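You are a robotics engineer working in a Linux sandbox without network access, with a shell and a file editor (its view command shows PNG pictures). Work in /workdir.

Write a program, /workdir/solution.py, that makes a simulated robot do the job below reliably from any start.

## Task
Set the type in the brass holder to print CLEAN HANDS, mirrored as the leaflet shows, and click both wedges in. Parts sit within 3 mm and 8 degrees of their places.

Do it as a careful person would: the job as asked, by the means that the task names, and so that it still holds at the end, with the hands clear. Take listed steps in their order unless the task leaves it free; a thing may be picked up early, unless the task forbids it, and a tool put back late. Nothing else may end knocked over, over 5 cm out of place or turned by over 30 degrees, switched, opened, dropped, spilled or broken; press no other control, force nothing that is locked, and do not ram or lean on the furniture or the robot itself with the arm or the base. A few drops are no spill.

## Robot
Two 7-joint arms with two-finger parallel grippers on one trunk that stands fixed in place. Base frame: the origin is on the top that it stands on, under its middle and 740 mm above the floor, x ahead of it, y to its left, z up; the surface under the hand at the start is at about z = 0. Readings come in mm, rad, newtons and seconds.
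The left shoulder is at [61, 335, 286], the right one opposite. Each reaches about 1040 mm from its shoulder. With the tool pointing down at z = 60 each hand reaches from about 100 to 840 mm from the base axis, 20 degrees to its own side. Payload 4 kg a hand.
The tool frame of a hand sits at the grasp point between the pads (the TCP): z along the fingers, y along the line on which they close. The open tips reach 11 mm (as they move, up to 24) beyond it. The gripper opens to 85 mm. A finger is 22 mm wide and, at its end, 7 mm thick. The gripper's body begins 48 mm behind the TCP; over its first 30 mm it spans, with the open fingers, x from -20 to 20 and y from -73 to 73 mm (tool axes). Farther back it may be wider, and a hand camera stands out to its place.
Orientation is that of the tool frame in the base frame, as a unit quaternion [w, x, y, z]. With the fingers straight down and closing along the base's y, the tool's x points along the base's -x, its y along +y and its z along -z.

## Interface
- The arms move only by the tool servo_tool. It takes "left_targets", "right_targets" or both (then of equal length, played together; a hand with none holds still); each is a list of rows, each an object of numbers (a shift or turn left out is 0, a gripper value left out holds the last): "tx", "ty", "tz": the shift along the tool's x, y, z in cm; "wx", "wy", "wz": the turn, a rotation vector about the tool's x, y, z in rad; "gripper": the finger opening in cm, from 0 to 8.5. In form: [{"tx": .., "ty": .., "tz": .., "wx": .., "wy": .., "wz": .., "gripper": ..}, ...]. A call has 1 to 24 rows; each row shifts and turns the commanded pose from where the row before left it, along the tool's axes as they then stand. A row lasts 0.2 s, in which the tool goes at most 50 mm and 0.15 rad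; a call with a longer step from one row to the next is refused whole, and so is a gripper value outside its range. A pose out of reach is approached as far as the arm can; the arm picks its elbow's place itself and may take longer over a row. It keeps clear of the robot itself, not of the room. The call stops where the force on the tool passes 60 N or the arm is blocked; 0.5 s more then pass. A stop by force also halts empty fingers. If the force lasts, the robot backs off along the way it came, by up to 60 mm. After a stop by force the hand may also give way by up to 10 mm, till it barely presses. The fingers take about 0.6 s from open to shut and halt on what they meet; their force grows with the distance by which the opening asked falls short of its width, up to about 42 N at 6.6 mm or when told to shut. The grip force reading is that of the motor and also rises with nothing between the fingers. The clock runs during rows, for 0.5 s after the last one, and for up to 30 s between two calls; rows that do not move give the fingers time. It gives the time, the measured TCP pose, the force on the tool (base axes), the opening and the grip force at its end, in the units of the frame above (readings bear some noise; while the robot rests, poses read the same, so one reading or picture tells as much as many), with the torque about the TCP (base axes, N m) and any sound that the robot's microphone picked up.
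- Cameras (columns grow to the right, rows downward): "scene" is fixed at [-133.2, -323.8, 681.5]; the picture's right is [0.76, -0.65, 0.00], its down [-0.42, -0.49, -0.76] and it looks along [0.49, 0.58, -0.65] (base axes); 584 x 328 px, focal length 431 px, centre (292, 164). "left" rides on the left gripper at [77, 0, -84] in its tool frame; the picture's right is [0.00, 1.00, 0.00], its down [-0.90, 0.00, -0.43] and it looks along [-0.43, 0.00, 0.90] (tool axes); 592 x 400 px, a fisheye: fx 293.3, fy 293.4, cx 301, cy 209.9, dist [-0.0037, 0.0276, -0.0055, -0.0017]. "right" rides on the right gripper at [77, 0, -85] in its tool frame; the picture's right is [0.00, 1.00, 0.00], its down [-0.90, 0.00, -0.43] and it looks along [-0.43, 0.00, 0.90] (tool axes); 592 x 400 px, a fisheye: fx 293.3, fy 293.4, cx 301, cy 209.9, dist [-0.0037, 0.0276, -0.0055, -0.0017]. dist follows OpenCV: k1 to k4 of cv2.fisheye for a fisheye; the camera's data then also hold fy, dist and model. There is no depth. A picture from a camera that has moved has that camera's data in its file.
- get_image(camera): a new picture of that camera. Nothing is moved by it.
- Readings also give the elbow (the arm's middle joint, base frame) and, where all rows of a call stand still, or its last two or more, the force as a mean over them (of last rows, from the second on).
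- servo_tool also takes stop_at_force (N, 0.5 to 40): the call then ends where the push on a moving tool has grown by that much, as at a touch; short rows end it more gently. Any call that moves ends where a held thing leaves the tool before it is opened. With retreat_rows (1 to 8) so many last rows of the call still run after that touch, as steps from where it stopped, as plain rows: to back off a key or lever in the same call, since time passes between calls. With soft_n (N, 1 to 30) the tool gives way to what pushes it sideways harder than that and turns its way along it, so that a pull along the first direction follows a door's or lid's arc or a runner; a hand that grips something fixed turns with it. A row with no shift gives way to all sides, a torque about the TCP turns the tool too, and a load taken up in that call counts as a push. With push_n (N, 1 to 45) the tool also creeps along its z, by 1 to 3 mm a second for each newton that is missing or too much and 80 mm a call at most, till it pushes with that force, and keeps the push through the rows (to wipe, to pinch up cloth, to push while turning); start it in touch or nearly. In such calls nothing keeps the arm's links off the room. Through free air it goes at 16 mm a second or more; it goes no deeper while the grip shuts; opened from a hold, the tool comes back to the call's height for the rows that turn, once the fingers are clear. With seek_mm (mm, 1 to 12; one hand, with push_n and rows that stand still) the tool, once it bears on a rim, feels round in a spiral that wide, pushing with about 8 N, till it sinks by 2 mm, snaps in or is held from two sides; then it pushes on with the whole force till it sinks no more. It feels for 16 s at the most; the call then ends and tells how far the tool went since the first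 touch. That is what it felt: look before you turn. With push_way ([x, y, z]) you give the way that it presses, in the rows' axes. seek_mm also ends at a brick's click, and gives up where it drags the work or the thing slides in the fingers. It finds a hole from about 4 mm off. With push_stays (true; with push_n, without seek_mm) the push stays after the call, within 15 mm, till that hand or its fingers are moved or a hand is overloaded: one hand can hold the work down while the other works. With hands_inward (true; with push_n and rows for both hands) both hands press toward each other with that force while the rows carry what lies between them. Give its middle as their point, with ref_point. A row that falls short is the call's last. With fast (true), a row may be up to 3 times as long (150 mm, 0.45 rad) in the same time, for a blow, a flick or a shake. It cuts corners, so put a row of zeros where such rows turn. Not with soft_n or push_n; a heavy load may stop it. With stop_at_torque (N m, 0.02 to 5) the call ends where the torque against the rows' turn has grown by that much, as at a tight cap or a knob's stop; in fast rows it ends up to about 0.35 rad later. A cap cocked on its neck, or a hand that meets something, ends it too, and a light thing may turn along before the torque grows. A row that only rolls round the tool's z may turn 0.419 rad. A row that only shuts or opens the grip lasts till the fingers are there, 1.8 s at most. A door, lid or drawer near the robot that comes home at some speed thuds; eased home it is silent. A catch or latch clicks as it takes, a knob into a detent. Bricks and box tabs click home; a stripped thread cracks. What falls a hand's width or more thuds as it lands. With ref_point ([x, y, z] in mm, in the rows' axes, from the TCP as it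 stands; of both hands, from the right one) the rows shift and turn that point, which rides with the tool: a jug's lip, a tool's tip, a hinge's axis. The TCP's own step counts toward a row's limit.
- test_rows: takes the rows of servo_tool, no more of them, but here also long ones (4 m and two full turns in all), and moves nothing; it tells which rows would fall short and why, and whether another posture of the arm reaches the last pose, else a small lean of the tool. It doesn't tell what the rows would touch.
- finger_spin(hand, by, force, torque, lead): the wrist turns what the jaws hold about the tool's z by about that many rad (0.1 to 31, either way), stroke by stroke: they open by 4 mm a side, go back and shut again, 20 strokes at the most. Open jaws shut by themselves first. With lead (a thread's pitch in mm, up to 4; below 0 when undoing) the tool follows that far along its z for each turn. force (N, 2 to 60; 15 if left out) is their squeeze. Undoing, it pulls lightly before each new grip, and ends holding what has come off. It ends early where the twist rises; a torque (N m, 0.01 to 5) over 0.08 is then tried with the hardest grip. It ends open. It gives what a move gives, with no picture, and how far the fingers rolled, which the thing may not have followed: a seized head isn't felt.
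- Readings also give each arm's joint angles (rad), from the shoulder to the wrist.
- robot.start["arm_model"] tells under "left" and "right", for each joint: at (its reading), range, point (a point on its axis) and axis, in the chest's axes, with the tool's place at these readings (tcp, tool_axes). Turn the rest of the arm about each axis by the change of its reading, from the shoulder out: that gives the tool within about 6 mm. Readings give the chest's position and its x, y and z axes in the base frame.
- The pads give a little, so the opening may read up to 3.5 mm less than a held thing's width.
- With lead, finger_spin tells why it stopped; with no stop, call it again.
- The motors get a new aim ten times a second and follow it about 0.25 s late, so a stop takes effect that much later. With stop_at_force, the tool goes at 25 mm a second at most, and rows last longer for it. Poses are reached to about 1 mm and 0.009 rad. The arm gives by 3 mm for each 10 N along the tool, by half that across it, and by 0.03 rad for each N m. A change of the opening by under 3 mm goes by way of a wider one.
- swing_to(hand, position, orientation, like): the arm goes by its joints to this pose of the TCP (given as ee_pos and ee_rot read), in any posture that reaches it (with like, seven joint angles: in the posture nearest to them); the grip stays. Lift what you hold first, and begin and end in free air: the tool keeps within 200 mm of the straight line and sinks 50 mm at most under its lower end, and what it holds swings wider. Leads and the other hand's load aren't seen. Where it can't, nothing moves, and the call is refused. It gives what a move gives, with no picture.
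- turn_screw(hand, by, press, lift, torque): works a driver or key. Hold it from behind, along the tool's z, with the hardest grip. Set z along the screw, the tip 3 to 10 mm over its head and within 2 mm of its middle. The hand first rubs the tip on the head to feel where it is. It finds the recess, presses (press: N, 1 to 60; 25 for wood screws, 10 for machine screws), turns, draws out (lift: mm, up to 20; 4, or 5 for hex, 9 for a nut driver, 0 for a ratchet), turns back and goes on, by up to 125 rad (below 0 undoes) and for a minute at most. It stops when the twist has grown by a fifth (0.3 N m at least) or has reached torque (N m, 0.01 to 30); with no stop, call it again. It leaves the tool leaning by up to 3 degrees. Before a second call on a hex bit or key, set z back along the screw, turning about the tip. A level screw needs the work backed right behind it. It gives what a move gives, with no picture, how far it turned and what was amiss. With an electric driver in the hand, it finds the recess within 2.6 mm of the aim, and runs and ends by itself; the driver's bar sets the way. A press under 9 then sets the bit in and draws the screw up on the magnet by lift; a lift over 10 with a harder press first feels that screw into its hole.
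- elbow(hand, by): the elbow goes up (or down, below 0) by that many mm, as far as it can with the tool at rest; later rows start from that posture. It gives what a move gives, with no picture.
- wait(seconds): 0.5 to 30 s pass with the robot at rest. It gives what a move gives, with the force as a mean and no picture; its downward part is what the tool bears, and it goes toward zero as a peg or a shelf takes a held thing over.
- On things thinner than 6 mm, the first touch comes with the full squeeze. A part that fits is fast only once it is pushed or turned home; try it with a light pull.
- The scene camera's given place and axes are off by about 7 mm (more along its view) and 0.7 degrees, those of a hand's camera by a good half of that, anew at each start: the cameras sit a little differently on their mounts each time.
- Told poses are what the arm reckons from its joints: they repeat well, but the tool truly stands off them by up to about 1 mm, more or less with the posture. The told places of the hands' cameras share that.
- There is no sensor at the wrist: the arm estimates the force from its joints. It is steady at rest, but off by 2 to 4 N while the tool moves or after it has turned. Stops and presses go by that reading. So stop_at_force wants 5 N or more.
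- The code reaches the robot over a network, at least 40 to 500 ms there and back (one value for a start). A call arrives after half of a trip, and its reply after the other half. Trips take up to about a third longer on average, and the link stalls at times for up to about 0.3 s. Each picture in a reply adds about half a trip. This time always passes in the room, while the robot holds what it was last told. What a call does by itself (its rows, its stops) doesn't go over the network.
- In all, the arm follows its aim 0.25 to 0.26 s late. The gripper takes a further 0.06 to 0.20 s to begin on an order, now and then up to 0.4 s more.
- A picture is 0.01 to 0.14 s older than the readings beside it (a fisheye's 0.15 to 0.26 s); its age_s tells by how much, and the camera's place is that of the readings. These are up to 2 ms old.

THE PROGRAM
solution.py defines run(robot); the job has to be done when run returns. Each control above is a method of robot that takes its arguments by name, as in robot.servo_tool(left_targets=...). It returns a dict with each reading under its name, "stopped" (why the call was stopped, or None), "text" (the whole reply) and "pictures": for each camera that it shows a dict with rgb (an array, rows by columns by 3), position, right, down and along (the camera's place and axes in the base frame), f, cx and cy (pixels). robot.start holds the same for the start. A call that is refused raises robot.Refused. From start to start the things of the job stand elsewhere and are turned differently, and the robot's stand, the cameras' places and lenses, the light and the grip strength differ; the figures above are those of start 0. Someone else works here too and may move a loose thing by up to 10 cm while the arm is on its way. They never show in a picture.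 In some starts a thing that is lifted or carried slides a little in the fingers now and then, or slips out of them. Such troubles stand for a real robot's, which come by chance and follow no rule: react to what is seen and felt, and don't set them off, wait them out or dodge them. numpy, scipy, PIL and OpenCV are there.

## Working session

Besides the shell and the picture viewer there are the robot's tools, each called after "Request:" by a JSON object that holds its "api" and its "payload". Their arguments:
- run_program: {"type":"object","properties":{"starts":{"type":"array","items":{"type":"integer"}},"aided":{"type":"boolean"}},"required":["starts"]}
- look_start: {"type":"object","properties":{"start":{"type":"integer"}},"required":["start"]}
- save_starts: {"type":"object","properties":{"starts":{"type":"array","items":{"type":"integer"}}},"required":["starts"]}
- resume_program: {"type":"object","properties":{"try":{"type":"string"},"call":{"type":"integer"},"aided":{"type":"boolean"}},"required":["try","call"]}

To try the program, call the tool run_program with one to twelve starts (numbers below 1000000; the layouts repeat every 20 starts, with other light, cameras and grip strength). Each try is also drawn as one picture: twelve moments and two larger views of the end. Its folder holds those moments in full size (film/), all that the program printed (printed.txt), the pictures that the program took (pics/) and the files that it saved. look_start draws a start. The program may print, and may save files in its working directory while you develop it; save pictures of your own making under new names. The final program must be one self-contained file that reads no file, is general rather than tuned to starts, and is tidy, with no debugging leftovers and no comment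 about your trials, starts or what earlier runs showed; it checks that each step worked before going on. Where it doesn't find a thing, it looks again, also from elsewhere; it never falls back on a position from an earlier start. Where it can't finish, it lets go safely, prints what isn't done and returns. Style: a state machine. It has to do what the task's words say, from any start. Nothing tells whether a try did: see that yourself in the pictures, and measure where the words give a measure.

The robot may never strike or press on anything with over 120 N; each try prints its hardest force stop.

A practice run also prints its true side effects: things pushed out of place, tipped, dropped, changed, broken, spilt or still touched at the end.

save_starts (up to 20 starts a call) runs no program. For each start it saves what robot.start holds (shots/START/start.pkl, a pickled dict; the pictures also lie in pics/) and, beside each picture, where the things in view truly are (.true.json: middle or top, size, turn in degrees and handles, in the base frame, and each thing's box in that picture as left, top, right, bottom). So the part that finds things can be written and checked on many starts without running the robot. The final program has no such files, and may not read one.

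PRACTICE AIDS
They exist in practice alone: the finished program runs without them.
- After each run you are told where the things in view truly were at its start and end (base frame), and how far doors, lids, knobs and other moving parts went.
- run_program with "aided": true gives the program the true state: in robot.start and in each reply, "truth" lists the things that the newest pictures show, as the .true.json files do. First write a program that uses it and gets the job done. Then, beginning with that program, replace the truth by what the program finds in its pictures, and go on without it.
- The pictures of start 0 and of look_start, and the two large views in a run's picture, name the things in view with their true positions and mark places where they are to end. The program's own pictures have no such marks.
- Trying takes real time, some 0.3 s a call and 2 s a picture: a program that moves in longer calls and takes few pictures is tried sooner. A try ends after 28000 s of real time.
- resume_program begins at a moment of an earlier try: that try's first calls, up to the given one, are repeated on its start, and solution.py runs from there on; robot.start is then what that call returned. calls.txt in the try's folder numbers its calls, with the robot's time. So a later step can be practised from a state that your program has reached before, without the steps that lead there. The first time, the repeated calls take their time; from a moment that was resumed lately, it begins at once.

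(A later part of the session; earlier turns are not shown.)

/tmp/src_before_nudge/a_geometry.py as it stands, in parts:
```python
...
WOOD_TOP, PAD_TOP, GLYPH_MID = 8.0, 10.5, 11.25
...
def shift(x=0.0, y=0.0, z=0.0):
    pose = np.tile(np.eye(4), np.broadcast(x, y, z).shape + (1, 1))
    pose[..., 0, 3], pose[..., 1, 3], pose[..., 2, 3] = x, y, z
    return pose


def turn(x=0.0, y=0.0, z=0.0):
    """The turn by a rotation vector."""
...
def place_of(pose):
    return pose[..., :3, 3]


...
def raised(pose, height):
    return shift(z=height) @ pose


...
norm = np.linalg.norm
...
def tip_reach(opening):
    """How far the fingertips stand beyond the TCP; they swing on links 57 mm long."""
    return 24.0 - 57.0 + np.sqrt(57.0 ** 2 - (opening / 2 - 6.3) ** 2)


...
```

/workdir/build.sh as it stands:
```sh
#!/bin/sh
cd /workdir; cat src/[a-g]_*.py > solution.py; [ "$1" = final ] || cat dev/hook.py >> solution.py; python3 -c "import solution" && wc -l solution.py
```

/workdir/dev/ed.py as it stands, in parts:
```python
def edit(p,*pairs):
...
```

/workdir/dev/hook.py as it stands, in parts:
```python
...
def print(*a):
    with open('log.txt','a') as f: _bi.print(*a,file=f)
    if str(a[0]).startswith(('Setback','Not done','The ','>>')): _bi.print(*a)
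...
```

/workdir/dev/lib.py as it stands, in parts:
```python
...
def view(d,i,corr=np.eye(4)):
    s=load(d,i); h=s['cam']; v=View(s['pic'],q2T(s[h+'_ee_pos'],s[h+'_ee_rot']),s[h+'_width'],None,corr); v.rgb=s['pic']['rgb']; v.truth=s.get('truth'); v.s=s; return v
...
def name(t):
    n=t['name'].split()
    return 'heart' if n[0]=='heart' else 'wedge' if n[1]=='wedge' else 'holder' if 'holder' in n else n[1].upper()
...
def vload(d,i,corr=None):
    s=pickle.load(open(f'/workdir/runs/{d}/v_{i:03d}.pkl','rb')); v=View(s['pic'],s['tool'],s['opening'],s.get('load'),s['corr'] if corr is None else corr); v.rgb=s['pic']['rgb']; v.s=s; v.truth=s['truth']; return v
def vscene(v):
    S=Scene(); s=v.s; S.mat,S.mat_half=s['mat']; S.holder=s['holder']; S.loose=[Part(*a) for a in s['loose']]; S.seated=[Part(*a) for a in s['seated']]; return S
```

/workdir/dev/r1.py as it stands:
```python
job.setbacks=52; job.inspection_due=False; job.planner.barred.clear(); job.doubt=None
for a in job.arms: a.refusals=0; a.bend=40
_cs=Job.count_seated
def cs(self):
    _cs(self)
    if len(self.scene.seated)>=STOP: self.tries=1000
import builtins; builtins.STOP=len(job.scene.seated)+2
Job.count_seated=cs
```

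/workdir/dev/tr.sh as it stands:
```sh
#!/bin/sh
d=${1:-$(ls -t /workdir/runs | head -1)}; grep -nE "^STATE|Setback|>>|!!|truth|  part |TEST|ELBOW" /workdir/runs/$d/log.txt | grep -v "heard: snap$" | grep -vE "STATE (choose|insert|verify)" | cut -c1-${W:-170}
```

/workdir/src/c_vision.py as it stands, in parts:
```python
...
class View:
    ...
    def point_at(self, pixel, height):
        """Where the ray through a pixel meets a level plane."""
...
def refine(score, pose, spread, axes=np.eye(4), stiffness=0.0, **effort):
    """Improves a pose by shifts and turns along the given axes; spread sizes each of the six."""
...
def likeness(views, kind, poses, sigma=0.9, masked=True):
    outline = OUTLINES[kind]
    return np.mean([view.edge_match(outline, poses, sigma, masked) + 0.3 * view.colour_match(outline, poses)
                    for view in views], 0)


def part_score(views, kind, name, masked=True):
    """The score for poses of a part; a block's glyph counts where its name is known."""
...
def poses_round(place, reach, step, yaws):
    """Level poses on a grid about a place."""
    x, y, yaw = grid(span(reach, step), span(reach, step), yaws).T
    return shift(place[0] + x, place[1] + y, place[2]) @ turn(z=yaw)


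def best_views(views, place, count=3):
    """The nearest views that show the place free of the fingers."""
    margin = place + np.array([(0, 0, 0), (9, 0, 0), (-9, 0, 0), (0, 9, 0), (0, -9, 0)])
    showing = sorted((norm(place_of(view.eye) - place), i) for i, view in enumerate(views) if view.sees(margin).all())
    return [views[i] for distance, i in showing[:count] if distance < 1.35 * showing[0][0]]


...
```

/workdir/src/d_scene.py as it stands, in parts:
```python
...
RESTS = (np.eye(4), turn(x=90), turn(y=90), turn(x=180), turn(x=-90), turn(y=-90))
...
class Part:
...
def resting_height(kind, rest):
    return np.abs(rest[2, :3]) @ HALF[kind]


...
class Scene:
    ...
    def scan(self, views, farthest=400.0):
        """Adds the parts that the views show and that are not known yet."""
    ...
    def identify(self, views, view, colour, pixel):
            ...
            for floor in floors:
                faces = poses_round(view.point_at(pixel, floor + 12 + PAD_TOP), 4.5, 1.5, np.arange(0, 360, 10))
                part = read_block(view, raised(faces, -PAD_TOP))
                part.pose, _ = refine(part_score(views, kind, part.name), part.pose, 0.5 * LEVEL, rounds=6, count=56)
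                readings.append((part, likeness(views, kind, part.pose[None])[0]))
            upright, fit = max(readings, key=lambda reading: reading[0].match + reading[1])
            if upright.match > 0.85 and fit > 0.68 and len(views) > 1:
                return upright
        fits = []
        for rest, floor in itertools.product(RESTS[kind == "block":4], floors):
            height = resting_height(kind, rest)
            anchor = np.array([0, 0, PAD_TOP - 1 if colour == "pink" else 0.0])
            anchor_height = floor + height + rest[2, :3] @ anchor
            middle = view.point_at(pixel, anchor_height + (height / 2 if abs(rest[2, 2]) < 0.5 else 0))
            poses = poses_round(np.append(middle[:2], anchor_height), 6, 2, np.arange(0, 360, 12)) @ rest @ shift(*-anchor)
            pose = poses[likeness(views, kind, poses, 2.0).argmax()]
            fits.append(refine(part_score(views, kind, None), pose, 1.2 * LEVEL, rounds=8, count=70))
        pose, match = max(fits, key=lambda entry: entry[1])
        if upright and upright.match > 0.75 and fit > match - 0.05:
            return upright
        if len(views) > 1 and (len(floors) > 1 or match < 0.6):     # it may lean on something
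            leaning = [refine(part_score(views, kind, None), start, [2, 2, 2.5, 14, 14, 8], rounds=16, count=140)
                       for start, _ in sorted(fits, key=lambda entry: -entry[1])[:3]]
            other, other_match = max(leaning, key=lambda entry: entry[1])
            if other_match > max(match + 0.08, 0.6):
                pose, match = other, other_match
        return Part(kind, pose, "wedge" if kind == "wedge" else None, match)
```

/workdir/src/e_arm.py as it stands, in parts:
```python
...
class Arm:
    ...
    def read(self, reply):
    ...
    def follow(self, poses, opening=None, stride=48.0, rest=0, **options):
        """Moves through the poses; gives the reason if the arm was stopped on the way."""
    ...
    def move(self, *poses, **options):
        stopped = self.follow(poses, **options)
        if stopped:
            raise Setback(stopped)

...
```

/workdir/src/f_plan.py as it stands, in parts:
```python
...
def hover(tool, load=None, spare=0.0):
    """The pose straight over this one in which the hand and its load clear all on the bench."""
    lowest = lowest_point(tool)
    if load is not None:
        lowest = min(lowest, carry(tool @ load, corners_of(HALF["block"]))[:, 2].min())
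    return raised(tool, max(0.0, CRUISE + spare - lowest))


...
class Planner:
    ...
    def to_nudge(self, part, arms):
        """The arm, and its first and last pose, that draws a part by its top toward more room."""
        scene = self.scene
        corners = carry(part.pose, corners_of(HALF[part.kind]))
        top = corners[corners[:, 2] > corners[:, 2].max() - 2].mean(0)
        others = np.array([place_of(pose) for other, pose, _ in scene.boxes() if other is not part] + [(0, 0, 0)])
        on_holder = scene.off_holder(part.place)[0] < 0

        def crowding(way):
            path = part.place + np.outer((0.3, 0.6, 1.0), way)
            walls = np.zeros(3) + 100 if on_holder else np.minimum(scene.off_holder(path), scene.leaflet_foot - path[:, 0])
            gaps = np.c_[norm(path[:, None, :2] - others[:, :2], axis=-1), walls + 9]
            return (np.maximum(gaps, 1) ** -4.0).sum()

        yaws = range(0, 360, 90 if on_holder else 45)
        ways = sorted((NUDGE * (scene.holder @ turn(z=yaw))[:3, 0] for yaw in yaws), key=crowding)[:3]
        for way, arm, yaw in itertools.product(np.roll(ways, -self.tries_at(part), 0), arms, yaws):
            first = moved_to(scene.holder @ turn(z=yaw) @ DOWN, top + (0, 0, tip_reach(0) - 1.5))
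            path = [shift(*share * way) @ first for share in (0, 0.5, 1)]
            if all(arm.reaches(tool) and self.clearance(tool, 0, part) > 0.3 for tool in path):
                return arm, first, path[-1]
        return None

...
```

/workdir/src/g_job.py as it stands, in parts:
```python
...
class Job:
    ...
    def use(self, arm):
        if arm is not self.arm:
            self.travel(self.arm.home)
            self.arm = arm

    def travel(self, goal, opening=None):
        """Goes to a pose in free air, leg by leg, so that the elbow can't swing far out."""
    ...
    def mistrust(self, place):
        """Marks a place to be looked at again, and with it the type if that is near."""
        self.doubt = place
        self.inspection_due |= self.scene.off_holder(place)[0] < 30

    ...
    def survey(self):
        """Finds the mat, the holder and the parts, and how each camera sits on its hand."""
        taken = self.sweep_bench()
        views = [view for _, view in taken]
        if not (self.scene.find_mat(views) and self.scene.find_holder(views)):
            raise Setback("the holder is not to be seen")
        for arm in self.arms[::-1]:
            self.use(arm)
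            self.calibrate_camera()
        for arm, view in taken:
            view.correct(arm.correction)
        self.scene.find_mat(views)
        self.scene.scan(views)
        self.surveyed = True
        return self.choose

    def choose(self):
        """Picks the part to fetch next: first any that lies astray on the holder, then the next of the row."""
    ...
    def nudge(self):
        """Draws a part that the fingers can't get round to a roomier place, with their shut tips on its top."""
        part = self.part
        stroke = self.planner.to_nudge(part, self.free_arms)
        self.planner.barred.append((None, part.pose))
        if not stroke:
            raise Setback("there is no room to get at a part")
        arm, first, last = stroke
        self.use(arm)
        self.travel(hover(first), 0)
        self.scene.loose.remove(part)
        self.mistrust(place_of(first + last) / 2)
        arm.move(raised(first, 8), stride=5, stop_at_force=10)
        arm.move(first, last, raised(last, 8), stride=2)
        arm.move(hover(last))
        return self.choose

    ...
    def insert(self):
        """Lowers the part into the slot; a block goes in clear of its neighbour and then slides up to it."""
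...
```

```bash
cd /workdir && python3 - <<'E'
import sys; sys.path.insert(0,'dev'); from ed import edit
edit('src/f_plan.py',
('''The arm, and its first and last pose, that draws a part by its top toward more room."""''','''The arm, its pose on a part's top, and the way along which it draws that part toward more room."""'''),
('''return arm, first, path[-1]''','''return arm, first, way'''),
('''tip_reach(0) - 1.5))''','''tip_reach(0) - 3))'''))
edit('src/g_job.py',
(('''        arm, first, last = stroke''','''        return self.choose

    def put_aside'''),
'''        arm, tool, way = stroke
        self.use(arm)
        self.travel(hover(tool), 0)
        self.scene.loose.remove(part)
        self.mistrust(part.place + way / 2)
        arm.move(raised(tool, 10), stride=5, stop_at_force=10)
        arm.follow([raised(tool, -2)], stride=1, stop_at_force=5)
        first = raised(arm.aim, -1.5)
        last = shift(*way) @ first
        arm.move(first, last, raised(last, 8), stride=2)
        arm.move(hover(last))
'''))
edit('src/d_scene.py',
(('''        fits = []
''','''        return Part(kind, pose, "wedge" if kind == "wedge" else None, match)'''),
'''
        def fitted(rest, floor):
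            height = resting_height(kind, rest)
            anchor = np.array([0, 0, PAD_TOP - 1 if colour == "pink" else 0.0])
            anchor_height = floor + height + rest[2, :3] @ anchor
            middle = view.point_at(pixel, anchor_height + (height / 2 if abs(rest[2, 2]) < 0.5 else 0))
            poses = poses_round(np.append(middle[:2], anchor_height), 6, 2, np.arange(0, 360, 12)) @ rest @ shift(*-anchor)
            pose = poses[likeness(views, kind, poses, 2.0).argmax()]
            return refine(part_score(views, kind, None), pose, 1.2 * LEVEL, rounds=8, count=70)

        fits = [fitted(rest, floor) for rest in RESTS[kind == "block":4] for floor in floors]
        pose, match = max(fits, key=lambda entry: entry[1])
        if upright and upright.match > 0.75 and fit > match - 0.05:
            return upright
        if len(views) > 1 and (len(floors) > 1 or match < 0.6):
            fits += [fitted(rest, floor) for rest in LEANS for floor in floors]
            leaning = [refine(part_score(views, kind, None), start, [2, 2, 2.5, 14, 14, 8], rounds=16, count=140)
                       for start, _ in sorted(fits, key=lambda entry: -entry[1])[:5]]
            other, other_match = max(leaning, key=lambda entry: entry[1])
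            if other_match > max(match + 0.06, 0.6):
                pose, match = other, other_match
'''),
('''LEVEL =''','''LEANS = (turn(x=50), turn(y=50), turn(x=90) @ turn(z=45), turn(x=90) @ turn(z=-45))     # on an edge
LEVEL ='''))
E
cat > dev/t31.py <<'E'
exec(open('/workdir/dev/lib.py').read())
for d in sys.argv[1:]:
    groups=[];cur=[]
    for l in open(f'/workdir/runs/{d}/log.txt'):
        if l.startswith('STATE'): 
            if cur: groups.append((st,cur))
            cur=[]; st=l.split()[1]
        elif l.strip().startswith('pic'): cur.append(int(l.split()[1]))
    for st,ids in groups:
        if st not in('examine','recover','choose','inspect') or len(ids)<2: continue
        vs=[vload(d,i) for i in ids[:3]]; S=vscene(vs[0])
        odd=[t for t in vs[0].truth if 'block' in t['name'] or 'wedge' in t['name'] if t['tilt']>10 and t['centre'][2]>17 and best_views(vs,np.array(t['centre'])) and norm(np.array(t['centre'])-place_of(best_views(vs,np.array(t['centre']))[0].eye))<215]
        h=[t for t in vs[0].truth if 'holder' in t['name']]
        for t in odd:
            c=np.array(t['centre']); S.loose=[p for p in S.loose if norm(p.place-c)>18]; n=len(S.loose); t0=time.process_time(); S.scan(vs,230); t0=time.process_time()-t0
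            near=[p for p in S.loose[n:] if norm(p.place-c)<22]
            print(d,st,ids[:3],name(t),t['centre'],t['tilt'],[(norm(p.place-c).round(1),round(np.degrees(np.arccos(p.pose[2,2]))),round(p.match,2)) for p in near],round(t0,1),flush=True)
E
(timeout 570 python3 dev/t31.py 021_start18 019_start18 > /tmp/old.txt 2>&1 &  timeout 570 python3 dev/t31.py 019_start17 019_start16 019_start19 > /tmp/new.txt 2>&1; wait); cat /tmp/old.txt /tmp/new.txt | sed 's/np.float64//g'
```

```text
021_start18 examine [0, 1, 2] N [322.0, 13.0, 27.0] 45 [((0.8), 48, 0.71)] 3.9
021_start18 choose [3, 4, 5] N [322.0, 12.0, 27.0] 46 [((0.8), 51, 0.71)] 3.9
021_start18 inspect [6, 7] N [322.0, 12.0, 27.0] 46 [((1.9), 50, 0.73)] 2.7
021_start18 examine [8, 9, 10] N [322.0, 12.0, 27.0] 46 [((0.8), 47, 0.73)] 4.0
021_start18 choose [11, 12, 13] N [324.0, 14.0, 27.0] 49 [((2.2), 54, 0.72)] 3.9
021_start18 examine [14, 15, 16] N [324.0, 14.0, 27.0] 49 [((0.8), 49, 0.73)] 3.9
021_start18 choose [17, 18, 19] N [324.0, 13.0, 27.0] 50 [((8.1), 90, 0.68)] 7.7
021_start18 inspect [20, 21] N [324.0, 13.0, 27.0] 50 [((1.5), 54, 0.72)] 2.6
021_start18 examine [22, 23, 24] N [324.0, 13.0, 27.0] 50 [((0.6), 50, 0.72)] 3.8
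021_start18 choose [25, 26, 27] N [324.0, 13.0, 27.0] 49 [((1.4), 53, 0.72)] 3.9
021_start18 inspect [28, 29] N [324.0, 13.0, 27.0] 49 [((2.6), 52, 0.73)] 2.8
021_start18 examine [30, 31, 32] N [324.0, 13.0, 27.0] 49 [((1.1), 49, 0.73)] 4.0
021_start18 examine [33, 34, 35] N [324.0, 13.0, 27.0] 49 [((0.8), 51, 0.73)] 2.9
021_start18 choose [36, 37, 38] N [324.0, 13.0, 27.0] 47 [((7.9), 90, 0.68)] 10.9
021_start18 inspect [39, 40] N [324.0, 13.0, 27.0] 47 [((2.4), 50, 0.72)] 2.7
021_start18 examine [41, 42, 43] N [324.0, 13.0, 27.0] 47 [] 1.0
021_start18 examine [44, 45, 46] N [324.0, 13.0, 27.0] 47 [((1.7), 45, 0.76)] 2.9
021_start18 inspect [50, 51] N [324.0, 13.0, 27.0] 51 [((3.9), 55, 0.72)] 2.9
021_start18 inspect [55, 56] N [325.0, 15.0, 27.0] 55 [((1.7), 58, 0.71)] 2.9
019_start18 recover [46, 47, 48] N [326.0, -5.0, 27.0] 50 [((1.0), 51, 0.74)] 2.9
019_start18 examine [49, 50, 51] N [326.0, -5.0, 27.0] 50 [((0.8), 50, 0.75)] 2.9
019_start18 recover [56, 57, 58] N [322.0, 13.0, 27.0] 45 [((1.5), 50, 0.72)] 3.9
019_start18 examine [59, 60, 61] N [322.0, 13.0, 27.0] 45 [((1.8), 46, 0.75)] 2.1
019_start18 examine [62, 63, 64] N [322.0, 13.0, 27.0] 45 [((0.8), 48, 0.7)] 3.0
019_start18 examine [65, 66, 67] N [322.0, 13.0, 27.0] 45 [((0.9), 46, 0.72)] 3.8
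019_start18 examine [70, 71, 72] N [322.0, 13.0, 27.0] 45 [((1.6), 42, 0.74)] 2.1
019_start18 examine [73, 74, 75] N [322.0, 13.0, 27.0] 45 [((1.2), 45, 0.71)] 3.0
019_start18 examine [78, 79, 80] N [322.0, 13.0, 27.0] 45 [((1.3), 43, 0.75)] 2.8
019_start18 examine [81, 82, 83] N [322.0, 13.0, 27.0] 45 [((1.1), 45, 0.72)] 3.9
019_start17 recover [24, 25, 26] N [323.0, 45.0, 24.0] 90 [((1.8), 88, 0.75)] 2.9
019_start17 examine [27, 28, 29] N [323.0, 45.0, 24.0] 90 [((0.9), 91, 0.71)] 2.9
019_start17 examine [30, 31, 32] N [323.0, 45.0, 24.0] 90 [((1.2), 94, 0.7)] 2.8
019_start17 examine [33, 34, 35] N [323.0, 45.0, 24.0] 90 [((0.8), 92, 0.67)] 3.0
019_start17 examine [36, 37, 38] N [323.0, 45.0, 24.0] 90 [((1.3), 94, 0.71)] 2.9
019_start17 examine [39, 40, 41] N [323.0, 45.0, 24.0] 90 [((0.9), 91, 0.68)] 2.8
019_start17 recover [45, 46, 47] N [324.0, 44.0, 24.0] 90 [((1.8), 87, 0.74)] 3.4
019_start17 examine [48, 49, 50] N [324.0, 44.0, 24.0] 90 [((7.2), 90, 0.57)] 0.6
019_start17 examine [51, 52, 53] N [324.0, 44.0, 24.0] 90 [((3.4), 90, 0.64)] 0.6
019_start17 recover [56, 57, 58] N [324.0, 43.0, 24.0] 90 [((2.7), 90, 0.77)] 5.7
019_start17 examine [59, 60, 61] N [324.0, 43.0, 24.0] 90 [((1.6), 92, 0.72)] 1.9
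019_start17 examine [62, 63, 64] N [324.0, 43.0, 24.0] 90 [((9.9), 90, 0.47)] 0.6
019_start17 examine [65, 66, 67] N [324.0, 43.0, 24.0] 90 [((10.3), 90, 0.58)] 0.3
019_start17 recover [69, 70, 71] N [281.0, 19.0, 28.0] 66 [((2.5), 66, 0.73)] 3.7
019_start17 recover [69, 70, 71] N [324.0, 43.0, 24.0] 90 [((10.5), 90, 0.63)] 0.6
019_start17 examine [72, 73, 74] N [281.0, 19.0, 28.0] 66 [((5.6), 90, 0.66)] 0.9
019_start17 examine [72, 73, 74] N [324.0, 43.0, 24.0] 90 [((1.9), 92, 0.72)] 1.8
019_start17 recover [75, 76, 77] N [281.0, 19.0, 28.0] 63 [((1.6), 64, 0.84)] 3.3
019_start17 recover [75, 76, 77] N [323.0, 44.0, 24.0] 90 [((9.1), 90, 0.64)] 0.6
019_start17 examine [78, 79, 80] N [281.0, 19.0, 28.0] 63 [((1.5), 64, 0.77)] 3.9
019_start17 examine [78, 79, 80] N [323.0, 44.0, 24.0] 90 [((1.7), 92, 0.74)] 1.9
019_start17 recover [81, 82, 83] N [280.0, 19.0, 28.0] 61 [((1.6), 62, 0.82)] 4.5
019_start17 recover [81, 82, 83] N [323.0, 45.0, 21.0] 90 [((6.2), 90, 0.79)] 0.6
019_start17 examine [84, 85, 86] N [280.0, 19.0, 28.0] 61 [((1.4), 62, 0.78)] 4.0
019_start17 examine [84, 85, 86] N [323.0, 45.0, 21.0] 90 [((1.7), 88, 0.72)] 1.8
019_start17 examine [87, 88, 89] N [280.0, 19.0, 28.0] 60 [((2.3), 56, 0.79)] 2.0
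019_start17 recover [91, 92, 93] N [280.0, 19.0, 28.0] 60 [((2.3), 62, 0.73)] 6.8
019_start17 recover [91, 92, 93] N [309.0, 50.0, 31.0] 90 [((1.4), 90, 0.82)] 3.0
019_start17 examine [94, 95, 96] N [280.0, 19.0, 28.0] 60 [((4.6), 90, 0.61)] 2.2
019_start17 examine [94, 95, 96] N [309.0, 50.0, 31.0] 90 [((1.6), 90, 0.71)] 5.4
019_start17 examine [97, 98, 99] N [280.0, 19.0, 28.0] 60 [((2.3), 58, 0.8)] 2.1
019_start17 examine [101, 102] N [280.0, 19.0, 28.0] 60 [] 0.0
019_start17 examine [103, 104] N [280.0, 19.0, 28.0] 60 [] 0.0
019_start17 examine [105, 106] N [280.0, 19.0, 28.0] 60 [] 0.0
019_start17 examine [107, 108] N [280.0, 19.0, 28.0] 60 [] 0.0
019_start17 examine [109, 110] N [280.0, 19.0, 28.0] 60 [] 0.0
019_start17 examine [111, 112] N [280.0, 19.0, 28.0] 60 [] 0.0
019_start17 examine [113, 114] N [280.0, 19.0, 28.0] 60 [] 0.0
019_start17 examine [115, 116] N [280.0, 19.0, 28.0] 60 [] 0.0
019_start17 examine [117, 118] N [280.0, 19.0, 28.0] 60 [] 0.0
019_start17 examine [119, 120] N [280.0, 19.0, 28.0] 60 [] 0.0
019_start17 examine [121, 122] N [280.0, 19.0, 28.0] 60 [] 0.0
019_start17 examine [123, 124] N [280.0, 19.0, 28.0] 60 [] 0.0
019_start17 examine [125, 126] N [280.0, 19.0, 28.0] 60 [] 0.0
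019_start17 examine [127, 128] N [280.0, 19.0, 28.0] 60 [] 0.0
019_start17 examine [129, 130] N [280.0, 19.0, 28.0] 60 [] 0.0
019_start16 recover [80, 81, 82] N [327.0, 47.0, 28.0] 61 [((1.2), 63, 0.76)] 2.9
019_start16 examine [83, 84, 85] N [327.0, 47.0, 28.0] 61 [((1.0), 63, 0.75)] 4.0
019_start16 examine [86, 87, 88] N [327.0, 47.0, 28.0] 61 [((1.0), 64, 0.77)] 2.9
019_start19 recover [102, 103, 104] N [283.0, 41.0, 28.0] 46 [((3.3), 52, 0.79)] 3.9
019_start19 examine [105, 106, 107] N [283.0, 41.0, 28.0] 46 [((2.8), 50, 0.77)] 2.9
```

```bash
cd /workdir && ./build.sh; echo "019_start18 383 r1.py choose" > dev/resume.txt
```

```text
1818 solution.py
```

Request:
{"api": "resume_program", "payload": {"try": "019_start18", "call": 383, "aided": true}}

```text
start 18: the program ran to its end; ended at 1027 s after 409 calls; force stops 0; side effects: none; picture: runs/022_start18/film.png
truly, at the start (base frame, mm): heart type block middle [219.0, -29.0, 18.0], turned 27.0 degrees; letter n type block middle [397.0, 53.0, 18.0], turned 72.0 degrees; letter a type block middle [195.0, 22.0, 18.0], turned -9.0 degrees; letter e type block middle [192.0, 61.0, 18.0], turned -31.0 degrees; letter l type block middle [283.0, 256.0, 18.0], turned -102.0 degrees; letter c type block middle [244.0, 150.0, 18.0], turned 6.0 degrees; letter s type block middle [315.0, -330.0, 18.0], turned 174.0 degrees; letter d type block middle [400.0, 225.0, 18.0], turned 4.0 degrees; letter n type block middle [463.0, 53.0, 18.0], turned -28.0 degrees; letter a type block middle [255.0, 99.0, 18.0], turned -15.0 degrees; letter h type block middle [441.0, -151.0, 18.0], turned 6.0 degrees; heart type block middle [425.0, 171.0, 18.0], turned -34.0 degrees; locking wedge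 middle [347.0, 164.0, 16.0], turned 46.0 degrees; locking wedge middle [257.0, -269.0, 16.0], turned -177.0 degrees; letter t type block middle [341.0, 114.0, 18.0], turned -90.0 degrees; letter y type block middle [398.0, -146.0, 18.0], turned -87.0 degrees
truly, at the end (base frame, mm): heart type block middle [324.0, 31.0, 24.0], turned -90.0 degrees; letter n type block middle [400.0, 4.0, 18.0], turned -80.0 degrees; letter a type block middle [195.0, 22.0, 18.0], turned -9.0 degrees; letter e type block middle [192.0, 61.0, 18.0], turned -31.0 degrees; letter l type block middle [283.0, 256.0, 18.0], turned -102.0 degrees; letter c type block middle [244.0, 150.0, 18.0], turned 6.0 degrees; letter s type block middle [315.0, -330.0, 18.0], turned 174.0 degrees; letter d type block middle [400.0, 225.0, 18.0], turned 4.0 degrees; letter n type block middle [323.0, 2.0, 27.0], turned -90.0 degrees; letter a type block middle [255.0, 99.0, 18.0], turned -15.0 degrees; letter h type block middle [441.0, -151.0, 18.0], turned 6.0 degrees; heart type block middle [425.0, 171.0, 18.0], turned -34.0 degrees; locking wedge middle [347.0, 164.0, 16.0], turned 46.0 degrees; locking wedge middle [257.0, -269.0, 16.0], turned -177.0 degrees; letter y type block middle [398.0, -146.0, 18.0], turned -87.0 degrees; letter t type block middle [341.0, 114.0, 18.0], turned -90.0 degrees
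Setback: stopped in row 4 (left hand): the force on the tool changed by as much as was asked; the commanded pose now lies on the row's line, as far along as the tool got
Setback: stopped in row 4 (left hand): the force on the tool changed by as much as was asked; the commanded pose now lies on the row's line, as far along as the tool got
Setback: stopped in row 4 (left hand): the force on the tool changed by as much as was asked; the commanded pose now lies on the row's line, as far along as the tool got
Setback: stopped in row 3 (left hand): the force on the tool changed by as much as was asked; the commanded pose now lies on the row's line, as far along as the tool got
Setback: stopped in row 4 (left hand): the force on the tool changed by as much as was asked; the commanded pose now lies on the row's line, as far along as the tool got
Setback: stopped in row 4 (left hand): the force on the tool changed by as much as was asked; the commanded pose now lies on the row's line, as far along as the tool got
Setback: stopped in row 4 (left hand): the force on the tool changed by as much as was asked; the commanded pose now lies on the row's line, as far along as the tool got
Setback: stopped in row 3 (left hand): the force on the tool changed by as much as was asked; the commanded pose now lies on the row's line, as far along as the tool got
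Not done: N in row 1
Not done: A in row 1
Not done: E in row 1
Not done: L in row 1
Not done: C in row 1
Not done: wedge in row 1
Not done: S in row 2
Not done: D in row 2
Not done: N in row 2
Not done: A in row 2
Not done: H in row 2
Not done: heart in row 2
Not done: wedge in row 2
```

```bash
cd /workdir && dev/tr.sh | head -50; grep -A9 "STATE nudge" runs/022_start18/log.txt | cut -c1-150; echo "019_start17 148 r1.py choose" > dev/resume.txt
```

```text
2:STATE examine call 383 t 492 1 (None, [321.0, 12.0, 27.0])
13:    part None [321.5  12.5  27.3  36.2 -36.3 -85.1] 0.73
14:      truth N [322.0, 13.0, 27.0] -90.0 45 est-true [-0.5 -0.5  0.3]
15:STATE nudge call 398 t 509 1 (None, [322.0, 12.0, 27.0])
19:    !! left 524.4 stopped in row 13 (left hand): the force on the tool changed by as much as was asked; the commanded pose now lies on the row's line, as far along as 
33:STATE inspect call 419 t 542 1 (None, [322.0, 12.0, 27.0])
40:STATE examine call 427 t 553 1 (None, [322.0, 10.0, 26.0])
50:    part None [321.4   9.8  27.5  36.1 -35.1 -85.1] 0.72
51:      truth N [322.0, 11.0, 27.0] -90.0 45 est-true [-0.6 -1.2  0.5]
52:STATE nudge call 440 t 568 1 (None, [321.0, 10.0, 27.0])
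56:    !! left 582.9 stopped in row 12 (left hand): the force on the tool changed by as much as was asked; the commanded pose now lies on the row's line, as far along as 
70:STATE inspect call 461 t 600 1 (None, [321.0, 10.0, 27.0])
77:STATE examine call 469 t 611 1 (None, [322.0, 9.0, 26.0])
87:    part None [322.    9.7  27.8  39.7 -39.2 -83.7] 0.73
88:      truth N [322.0, 10.0, 27.0] -90.0 50 est-true [-0.  -0.3  0.8]
89:STATE nudge call 482 t 626 1 (None, [322.0, 10.0, 28.0])
93:    !! left 641.3 stopped in row 12 (left hand): the force on the tool changed by as much as was asked; the commanded pose now lies on the row's line, as far along as 
107:STATE inspect call 503 t 659 1 (None, [322.0, 10.0, 28.0])
114:STATE examine call 511 t 669 1 (None, [322.0, 9.0, 27.0])
124:    part None [321.9   8.8  26.7  41.2 -39.8 -84.3] 0.72
125:      truth N [322.0, 9.0, 27.0] -90.0 50 est-true [-0.1 -0.2 -0.3]
126:STATE nudge call 524 t 684 1 (None, [322.0, 9.0, 27.0])
130:    !! left 699.4 stopped in row 13 (left hand): the force on the tool changed by as much as was asked; the commanded pose now lies on the row's line, as far along as
144:STATE inspect call 545 t 717 1 (None, [322.0, 9.0, 27.0])
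151:STATE examine call 553 t 727 1 (None, [322.0, 3.0, 26.0])
161:    part None [321.8   2.5  27.4  38.1 -37.2 -85. ] 0.72
162:      truth N [322.0, 3.0, 27.0] -90.0 47 est-true [-0.2 -0.5  0.4]
163:STATE nudge call 566 t 741 1 (None, [322.0, 3.0, 27.0])
167:    !! left 755.8 stopped in row 12 (left hand): the force on the tool changed by as much as was asked; the commanded pose now lies on the row's line, as far along as
181:STATE inspect call 587 t 773 1 (None, [322.0, 3.0, 27.0])
188:STATE examine call 595 t 783 1 (None, [420.0, -16.0, 14.0])
197:    part None [ 420.2  -16.1   14.   116.8   19.9 -116.8] 0.85
198:      truth N [420.0, -15.0, 14.0] 20.0 90 est-true [ 0.2 -1.1  0. ]
199:STATE grasp call 608 t 797 1 (None, [420.0, -16.0, 14.0])
204:STATE set_down call 614 t 807 1 (None, [420.0, -16.0, 14.0])
206:    !! left 811.2 left hand out of reach, approached as far as the arm can: row 1
207:    ELBOW left [257. 215. 639.] [257. 214. 639.] [-0.3  0.  -0.5]
213:STATE examine call 623 t 822 1 (None, [440.0, -36.0, 18.0])
214:    !! left 825.4 left hand out of reach, approached as far as the arm can: row 1
215:    ELBOW left [419. 453. 468.] [383. 306. 555.] [0.4 0.  0.4]
224:    part N [439.  -35.8  18.    0.    0.   81.6] 0.92
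225:      truth N [440.0, -35.0, 18.0] -98.0 0 est-true [-1.  -0.8 -0. ]
227:STATE approach call 637 t 840 1 ('N', [439.0, -36.0, 18.0])
230:    part N [439.4 -35.7  18.    0.    0.   81.2] 0.94
231:      truth N [440.0, -35.0, 18.0] -98.0 0 est-true [-0.6 -0.7 -0. ]
232:STATE grasp call 640 t 842 1 ('N', [439.0, -36.0, 18.0])
236:STATE bring call 644 t 849 1 ('N', [439.0, -36.0, 18.0])
240:      truth N [324.0, 14.0, 59.0] -90.0 0 est-true [-0.7  0.7 -1.1]
243:    !! left 854.6 stopped in row 4 (left hand): the force on the tool changed by as much as was asked; the commanded pose now lies on the row's line, as far along as 
245:Setback: stopped in row 4 (left hand): the force on the tool changed by as much as was asked; the commanded pose now lies on the row's line, as far along as the tool 
STATE nudge call 398 t 509 1 (None, [322.0, 12.0, 27.0])
    mv l 518.1 [317.3  12.4  71.9] e [0.3 0.2 0.5] [-0.  -0.3 -0.3] F [1. 0. 0.] w 0.0 j [  45   33   -8  112    8   35 -127] [ 35. -60.] el [226 170 
    mv l 520.0 [319.   12.5  70.9] e [-0.4  0.  -0.1] [0.2 0.1 0.3] F [ 0. -1. -0.] w 0.0 j [  50   33   -1  112    1   35 -142] [ 35. -39.] el [214 1
    mv l 520.9 [319.   12.5  72.7] e [ 0.2 -0.6  0.1] [ 0.1  0.1 -0.3] F [-0. -1.  0.] w 0.0
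    !! left 524.4 stopped in row 13 (left hand): the force on the tool changed by as much as was asked; the commanded pose now lies on the row's line,
    mv l 524.4 [319.   12.5  60.7] e [-0.1 -0.2  3.3] [ 0.2  0.2 -0.3] F [0. 0. 1.] w 0.0
    mv l 528.7 [318.9 -11.7  70.5] e [ 0.1  0.8 -0.3] [-0.  -0.2 -0. ] F [ 1.  1. -0.] w 0.0 j [  52   35   -1  108    1   37 -143] [ 37. -37.] el [21
    mv l 529.7 [318.9 -11.7  71.1] e [0.7 0.2 0. ] [-0.  -0.2 -0. ] F [1. 1. 0.] w 0.0
STATE choose call 406 t 530 1 (None, [322.0, 12.0, 27.0])
    mv l 531.4 [321.5 -54.5 110. ] e [ 0.2 -0.3  0.5] [-0.2  0.4  0.4] F [ 2. -1.  0.] w 84.7
--
STATE nudge call 440 t 568 1 (None, [321.0, 10.0, 27.0])
    mv l 577.0 [317.4   9.6  71.9] e [-0.2  0.4  0.4] [ 0.  -0.   0.4] F [0. 0. 1.] w 0.0 j [  48   33   -4  112    4   35 -125] [ 35. -59.] el [218 1
    mv l 578.8 [319.2   9.6  70.9] e [0.2 0.  0.1] [ 0.1  0.1 -0.2] F [ 2. -0. -1.] w 0.0 j [  52   33    2  111   -2   35 -139] [ 35. -39.] el [207 1
    mv l 579.7 [319.2   9.6  72.9] e [ 0.4 -0.1 -0.1] [0.1 0.1 0.1] F [-0. -0. -0.] w 0.0
    !! left 582.9 stopped in row 12 (left hand): the force on the tool changed by as much as was asked; the commanded pose now lies on the row's line,
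    mv l 582.9 [319.2   9.6  60.9] e [ 0.  -0.1  2.9] [0.1 0.1 0.1] F [-1.  1.  2.] w 0.0
    mv l 587.0 [295.2   9.5  70.3] e [ 0.3  0.3 -0.1] [ 0. -0. -0.] F [0. 0. 2.] w 0.0 j [  55   32    2  114   -2   34 -141] [ 34. -36.] el [193 149 
    mv l 588.0 [295.2   9.5  71. ] e [-0.3 -0.7  0.2] [ 0. -0. -0.] F [0. 1. 1.] w 0.0
STATE choose call 448 t 588 1 (None, [321.0, 10.0, 27.0])
    mv l 589.6 [309.4 -45.2 110. ] e [-0.1  0.4 -0.1] [-0.2 -0.2 -0.2] F [-1.  2.  2.] w 84.7
--
STATE nudge call 482 t 626 1 (None, [322.0, 10.0, 28.0])
    mv l 635.2 [317.    9.7  71.8] e [0.  0.  0.1] [-0.1 -0.1  0.1] F [0. 0. 2.] w 0.0 j [  51   33    0  112    0   35 -120] [ 35. -59.] el [208 155 
    mv l 637.0 [318.4   9.6  70.9] e [-0.1 -0.1  0.1] [-0.1 -0.1  0.1] F [0. 2. 3.] w 0.0 j [  56   33    6  112   -6   35 -135] [ 35. -39.] el [195 1
    mv l 638.0 [318.4   9.6  73. ] e [-0.1 -0.1 -0. ] [-0.1 -0.1  0.1] F [-0.  0. -1.] w 0.0
    !! left 641.3 stopped in row 12 (left hand): the force on the tool changed by as much as was asked; the commanded pose now lies on the row's line,
    mv l 641.3 [318.4   9.6  61. ] e [-1.  -0.1  2.3] [ 0.2  0.3 -0.4] F [-0.  0.  2.] w 0.0
    mv l 645.6 [341.4   9.5  69.8] e [ 1.8 -0.4  0.5] [ 0.1 -0.4  0.4] F [ 1. -0.  2.] w 0.0 j [  53   35    7  109   -6   37 -133] [ 37. -41.] el [20
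    mv l 646.6 [341.4   9.5  71.1] e [-1.   0.1 -0.6] [-0.1  0.2 -0.1] F [ 0. -1. -0.] w 0.0
STATE choose call 490 t 647 1 (None, [322.0, 10.0, 28.0])
    mv l 648.2 [334.  -45.3 110. ] e [-0.4 -0.2 -0.1] [ 0.2 -0.  -0.2] F [ 2.  0. -1.] w 85.2
--
STATE nudge call 524 t 684 1 (None, [322.0, 9.0, 27.0])
    mv l 693.2 [316.7   8.5  71.9] e [-0.2 -0.2  0. ] [-0.   0.3  0.2] F [ 0.  1. -0.] w 0.0 j [  54   33    5  112   -5   36 -116] [ 35. -60.] el [19
    mv l 695.0 [318.    8.5  70.9] e [-0.4 -0.4 -0.5] [0.3 0.  0.3] F [ 1. -0. -1.] w 0.0 j [  59   34   11  112  -10   36 -132] [ 35. -38.] el [184 1
    mv l 696.0 [318.    8.5  71.8] e [-0.1  0.5  0.2] [ 0.  -0.3 -0.3] F [ 0.  0. -0.] w 0.0
    !! left 699.4 stopped in row 13 (left hand): the force on the tool changed by as much as was asked; the commanded pose now lies on the row's line,
    mv l 699.4 [318.    8.5  59.8] e [-0.9  0.7  3.5] [-0.4  0.1 -0.3] F [-1.  0.  1.] w 0.0
    mv l 703.7 [317.1 -14.8  69.8] e [1.  0.2 0.5] [ 0.1 -0.1  0.2] F [-1. -1. -0.] w 0.0 j [  61   35   11  109  -11   37 -133] [ 37. -37.] el [183 1
    mv l 704.7 [317.1 -14.8  71. ] e [ 0.1  1.  -0. ] [ 0.2 -0.1  0.2] F [-1. -0. -1.] w 0.0
STATE choose call 532 t 705 1 (None, [322.0, 9.0, 27.0])
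    mv l 706.3 [321.9 -58.2 110. ] e [-0.1  0.3  0.1] [ 0.  -0.2 -0.2] F [0. 1. 1.] w 84.7
--
STATE nudge call 566 t 741 1 (None, [322.0, 3.0, 27.0])
    mv l 749.6 [317.4   2.2  71.7] e [-0.2  1.1 -0.5] [ 0.3 -0.2  0.3] F [-2.  0.  1.] w 0.0 j [  60   34   11  111  -10   36 -112] [ 36. -58.] el [18
    mv l 751.4 [318.9   2.3  70.9] e [ 0.2 -0.3  0.1] [-0.2 -0.2  0.1] F [-0.  2.  1.] w 0.0 j [  63   34   17  111  -16   37 -127] [ 35. -38.] el [17
    mv l 752.4 [318.9   2.3  72.8] e [ 0.1 -0.2 -0. ] [-0.2 -0.2 -0.1] F [ 0. -0.  0.] w 0.0
    !! left 755.8 stopped in row 12 (left hand): the force on the tool changed by as much as was asked; the commanded pose now lies on the row's line,
    mv l 755.8 [318.9   2.3  60.8] e [-0.3  0.2  2.9] [ 0.1  0.2 -0.1] F [-2.  0.  2.] w 0.0
    mv l 760.2 [294.6   2.5  70.2] e [ 1.3 -0.7  0.1] [-0.1 -0.1  0. ] F [-2. -1. -1.] w 0.0 j [  66   33   17  113  -16   36 -129] [ 34. -36.] el [16
    mv l 761.1 [294.6   2.5  71. ] e [ 0.2  0.5 -0.1] [-0.1 -0.1  0. ] F [-3. -1. -0.] w 0.0
STATE choose call 574 t 761 1 (None, [322.0, 3.0, 27.0])
    mv l 762.7 [309.8 -52.5 110. ] e [-0.5  0.5  0.2] [-0.1  0.1  0. ] F [-2. -1.  0.] w 85.2
```

Request:
{"api": "resume_program", "payload": {"try": "019_start17", "call": 148, "aided": true}}

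```text
start 17: the program ran to its end; ended at 374 s after 129 calls; force stops 0; side effects: none; picture: runs/023_start17/film.png
truly, at the start (base frame, mm): heart type block middle [452.0, -225.0, 18.0], turned 135.0 degrees; letter n type block middle [415.0, -168.0, 18.0], turned 39.0 degrees; letter a type block middle [495.0, 51.0, 18.0], turned -29.0 degrees; letter e type block middle [408.0, -62.0, 18.0], turned -151.0 degrees; letter l type block middle [475.0, 125.0, 18.0], turned 4.0 degrees; letter c type block middle [270.0, 130.0, 18.0], turned 38.0 degrees; letter s type block middle [407.0, 10.0, 18.0], turned 12.0 degrees; letter d type block middle [272.0, 217.0, 18.0], turned 11.0 degrees; letter n type block middle [328.0, 126.0, 18.0], turned -1.0 degrees; letter a type block middle [450.0, -88.0, 18.0], turned 103.0 degrees; letter h type block middle [238.0, -141.0, 18.0], turned -83.0 degrees; heart type block middle [201.0, 38.0, 18.0], turned 56.0 degrees; locking wedge middle [410.0, 246.0, 16.0], turned 87.0 degrees; locking wedge middle [413.0, -240.0, 16.0], turned 177.0 degrees; letter t type block middle [341.0, 164.0, 18.0], turned -90.0 degrees; green work mat middle [359.0, 34.0, 3.0], turned -90.0 degrees
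truly, at the end (base frame, mm): heart type block middle [452.0, -225.0, 18.0], turned 135.0 degrees; letter n type block middle [324.0, 65.0, 24.0], turned 90.0 degrees; letter a type block middle [324.0, 48.0, 24.0], turned -90.0 degrees; letter e type block middle [408.0, -62.0, 18.0], turned -151.0 degrees; letter l type block middle [475.0, 125.0, 18.0], turned 4.0 degrees; letter c type block middle [270.0, 130.0, 18.0], turned 38.0 degrees; letter s type block middle [407.0, 10.0, 18.0], turned 12.0 degrees; letter d type block middle [272.0, 217.0, 18.0], turned 11.0 degrees; letter n type block middle [399.0, 75.0, 15.0], turned 103.0 degrees; letter a type block middle [450.0, -88.0, 18.0], turned 103.0 degrees; letter h type block middle [238.0, -141.0, 18.0], turned -83.0 degrees; heart type block middle [324.0, 81.0, 24.0], turned -90.0 degrees; locking wedge middle [410.0, 246.0, 16.0], turned 87.0 degrees; locking wedge middle [413.0, -240.0, 16.0], turned 177.0 degrees; letter t type block middle [341.0, 164.0, 18.0], turned -90.0 degrees; letter y type block middle [398.0, -96.0, 18.0], turned -87.0 degrees
Not done: E in row 1
Not done: L in row 1
Not done: C in row 1
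Not done: wedge in row 1
Not done: S in row 2
Not done: D in row 2
Not done: N in row 2
Not done: A in row 2
Not done: H in row 2
Not done: heart in row 2
Not done: wedge in row 2
```

```bash
cd /workdir && dev/tr.sh | head -50; grep -A9 "STATE nudge" runs/023_start17/log.txt | cut -c1-150; rm dev/resume.txt
```

```text
2:STATE examine call 148 t 196 1 (None, [324.0, 44.0, 24.0])
13:    part None [324.   44.4  23.9  88.9 -36.4  34.1] 0.71
14:      truth N [323.0, 45.0, 24.0] -180.0 90 est-true [ 1.  -0.6 -0.1]
15:STATE nudge call 163 t 213 1 (None, [324.0, 44.0, 24.0])
19:    !! left 227.6 stopped in row 13 (left hand): the force on the tool changed by as much as was asked; the commanded pose now lies on the row's line, as far along as 
33:STATE inspect call 184 t 245 1 (None, [324.0, 44.0, 24.0])
40:STATE examine call 192 t 256 1 (None, [324.0, 38.0, 22.0])
50:    part None [324.8  37.5  24.   87.2 -39.9  39.8] 0.71
51:      truth N [324.0, 38.0, 24.0] -180.0 90 est-true [ 0.8 -0.5 -0. ]
52:STATE grasp call 205 t 270 1 (None, [325.0, 37.0, 24.0])
59:STATE set_down call 215 t 288 1 (None, [325.0, 37.0, 24.0])
69:STATE approach call 229 t 310 1 ('N', [416.0, -167.0, 18.0])
73:    part N [ 414.7 -168.1   18.     0.     0.    37.4] 0.93
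74:      truth N [415.0, -168.0, 18.0] 39.0 0 est-true [-0.3 -0.1  0. ]
75:STATE grasp call 234 t 315 1 ('N', [415.0, -168.0, 18.0])
79:STATE bring call 238 t 322 1 ('N', [415.0, -168.0, 18.0])
83:      truth N [324.0, 65.0, 59.0] 90.0 0 est-true [-0.2 -2.  -1.4]
95:STATE approach call 250 t 336 2 ('A', [496.0, 52.0, 18.0])
100:    part A [495.9  52.   18.    0.    0.  -28.8] 0.91
101:      truth A [495.0, 51.0, 18.0] -29.0 0 est-true [0.9 1.  0. ]
102:STATE grasp call 257 t 346 2 ('A', [496.0, 52.0, 18.0])
106:STATE bring call 261 t 354 2 ('A', [496.0, 52.0, 18.0])
110:      truth A [323.0, 48.0, 60.0] -91.0 1 est-true [ 0.3  0.4 -0.8]
122:STATE finish call 273 t 368 3 ('A', [496.0, 52.0, 18.0])
STATE nudge call 163 t 213 1 (None, [324.0, 44.0, 24.0])
    mv l 221.8 [321.6  43.7  71.7] e [-0.3 -0.1 -0.8] [-0.  -0.2  0. ] F [-1. -3.  1.] w 0.0 j [  38   32  -13  116   13   33 -135] [ 32. -58.] el [23
    mv l 223.4 [323.3  43.5  70.9] e [-0.   0.3  0.1] [ 0.1 -0.1 -0.4] F [-1. -3. -0.] w 0.0
    mv l 224.3 [323.3  43.5  66.5] e [0.1 0.2 0.1] [-0.  -0.2  0.1] F [-0.  1.  2.] w 0.0
    !! left 227.6 stopped in row 13 (left hand): the force on the tool changed by as much as was asked; the commanded pose now lies on the row's line,
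    mv l 227.6 [323.3  43.5  54.5] e [ 1.8 -0.1  5.9] [-0.  -0.2  0.1] F [ 3. -1.  0.] w 0.0
    mv l 232.1 [324.9  19.4  66.9] e [-1.8  0.6 -1. ] [-0.1  0.2 -0.1] F [ 1. -1. -2.] w 0.0 j [  44   34   -8  113    8   34 -146] [ 34. -41.] el [23
    mv l 233.1 [324.9  19.4  71. ] e [ 0.5 -0.1 -0.2] [-0.1  0.4 -0.1] F [ 1.  0. -1.] w 0.0
STATE choose call 171 t 233 1 (None, [324.0, 44.0, 24.0])
    mv l 234.7 [323.9 -22.6 110. ] e [ 0.3 -0.6  0. ] [ 0.2 -0.2  0.2] F [ 1. -2. -2.] w 85.0
```

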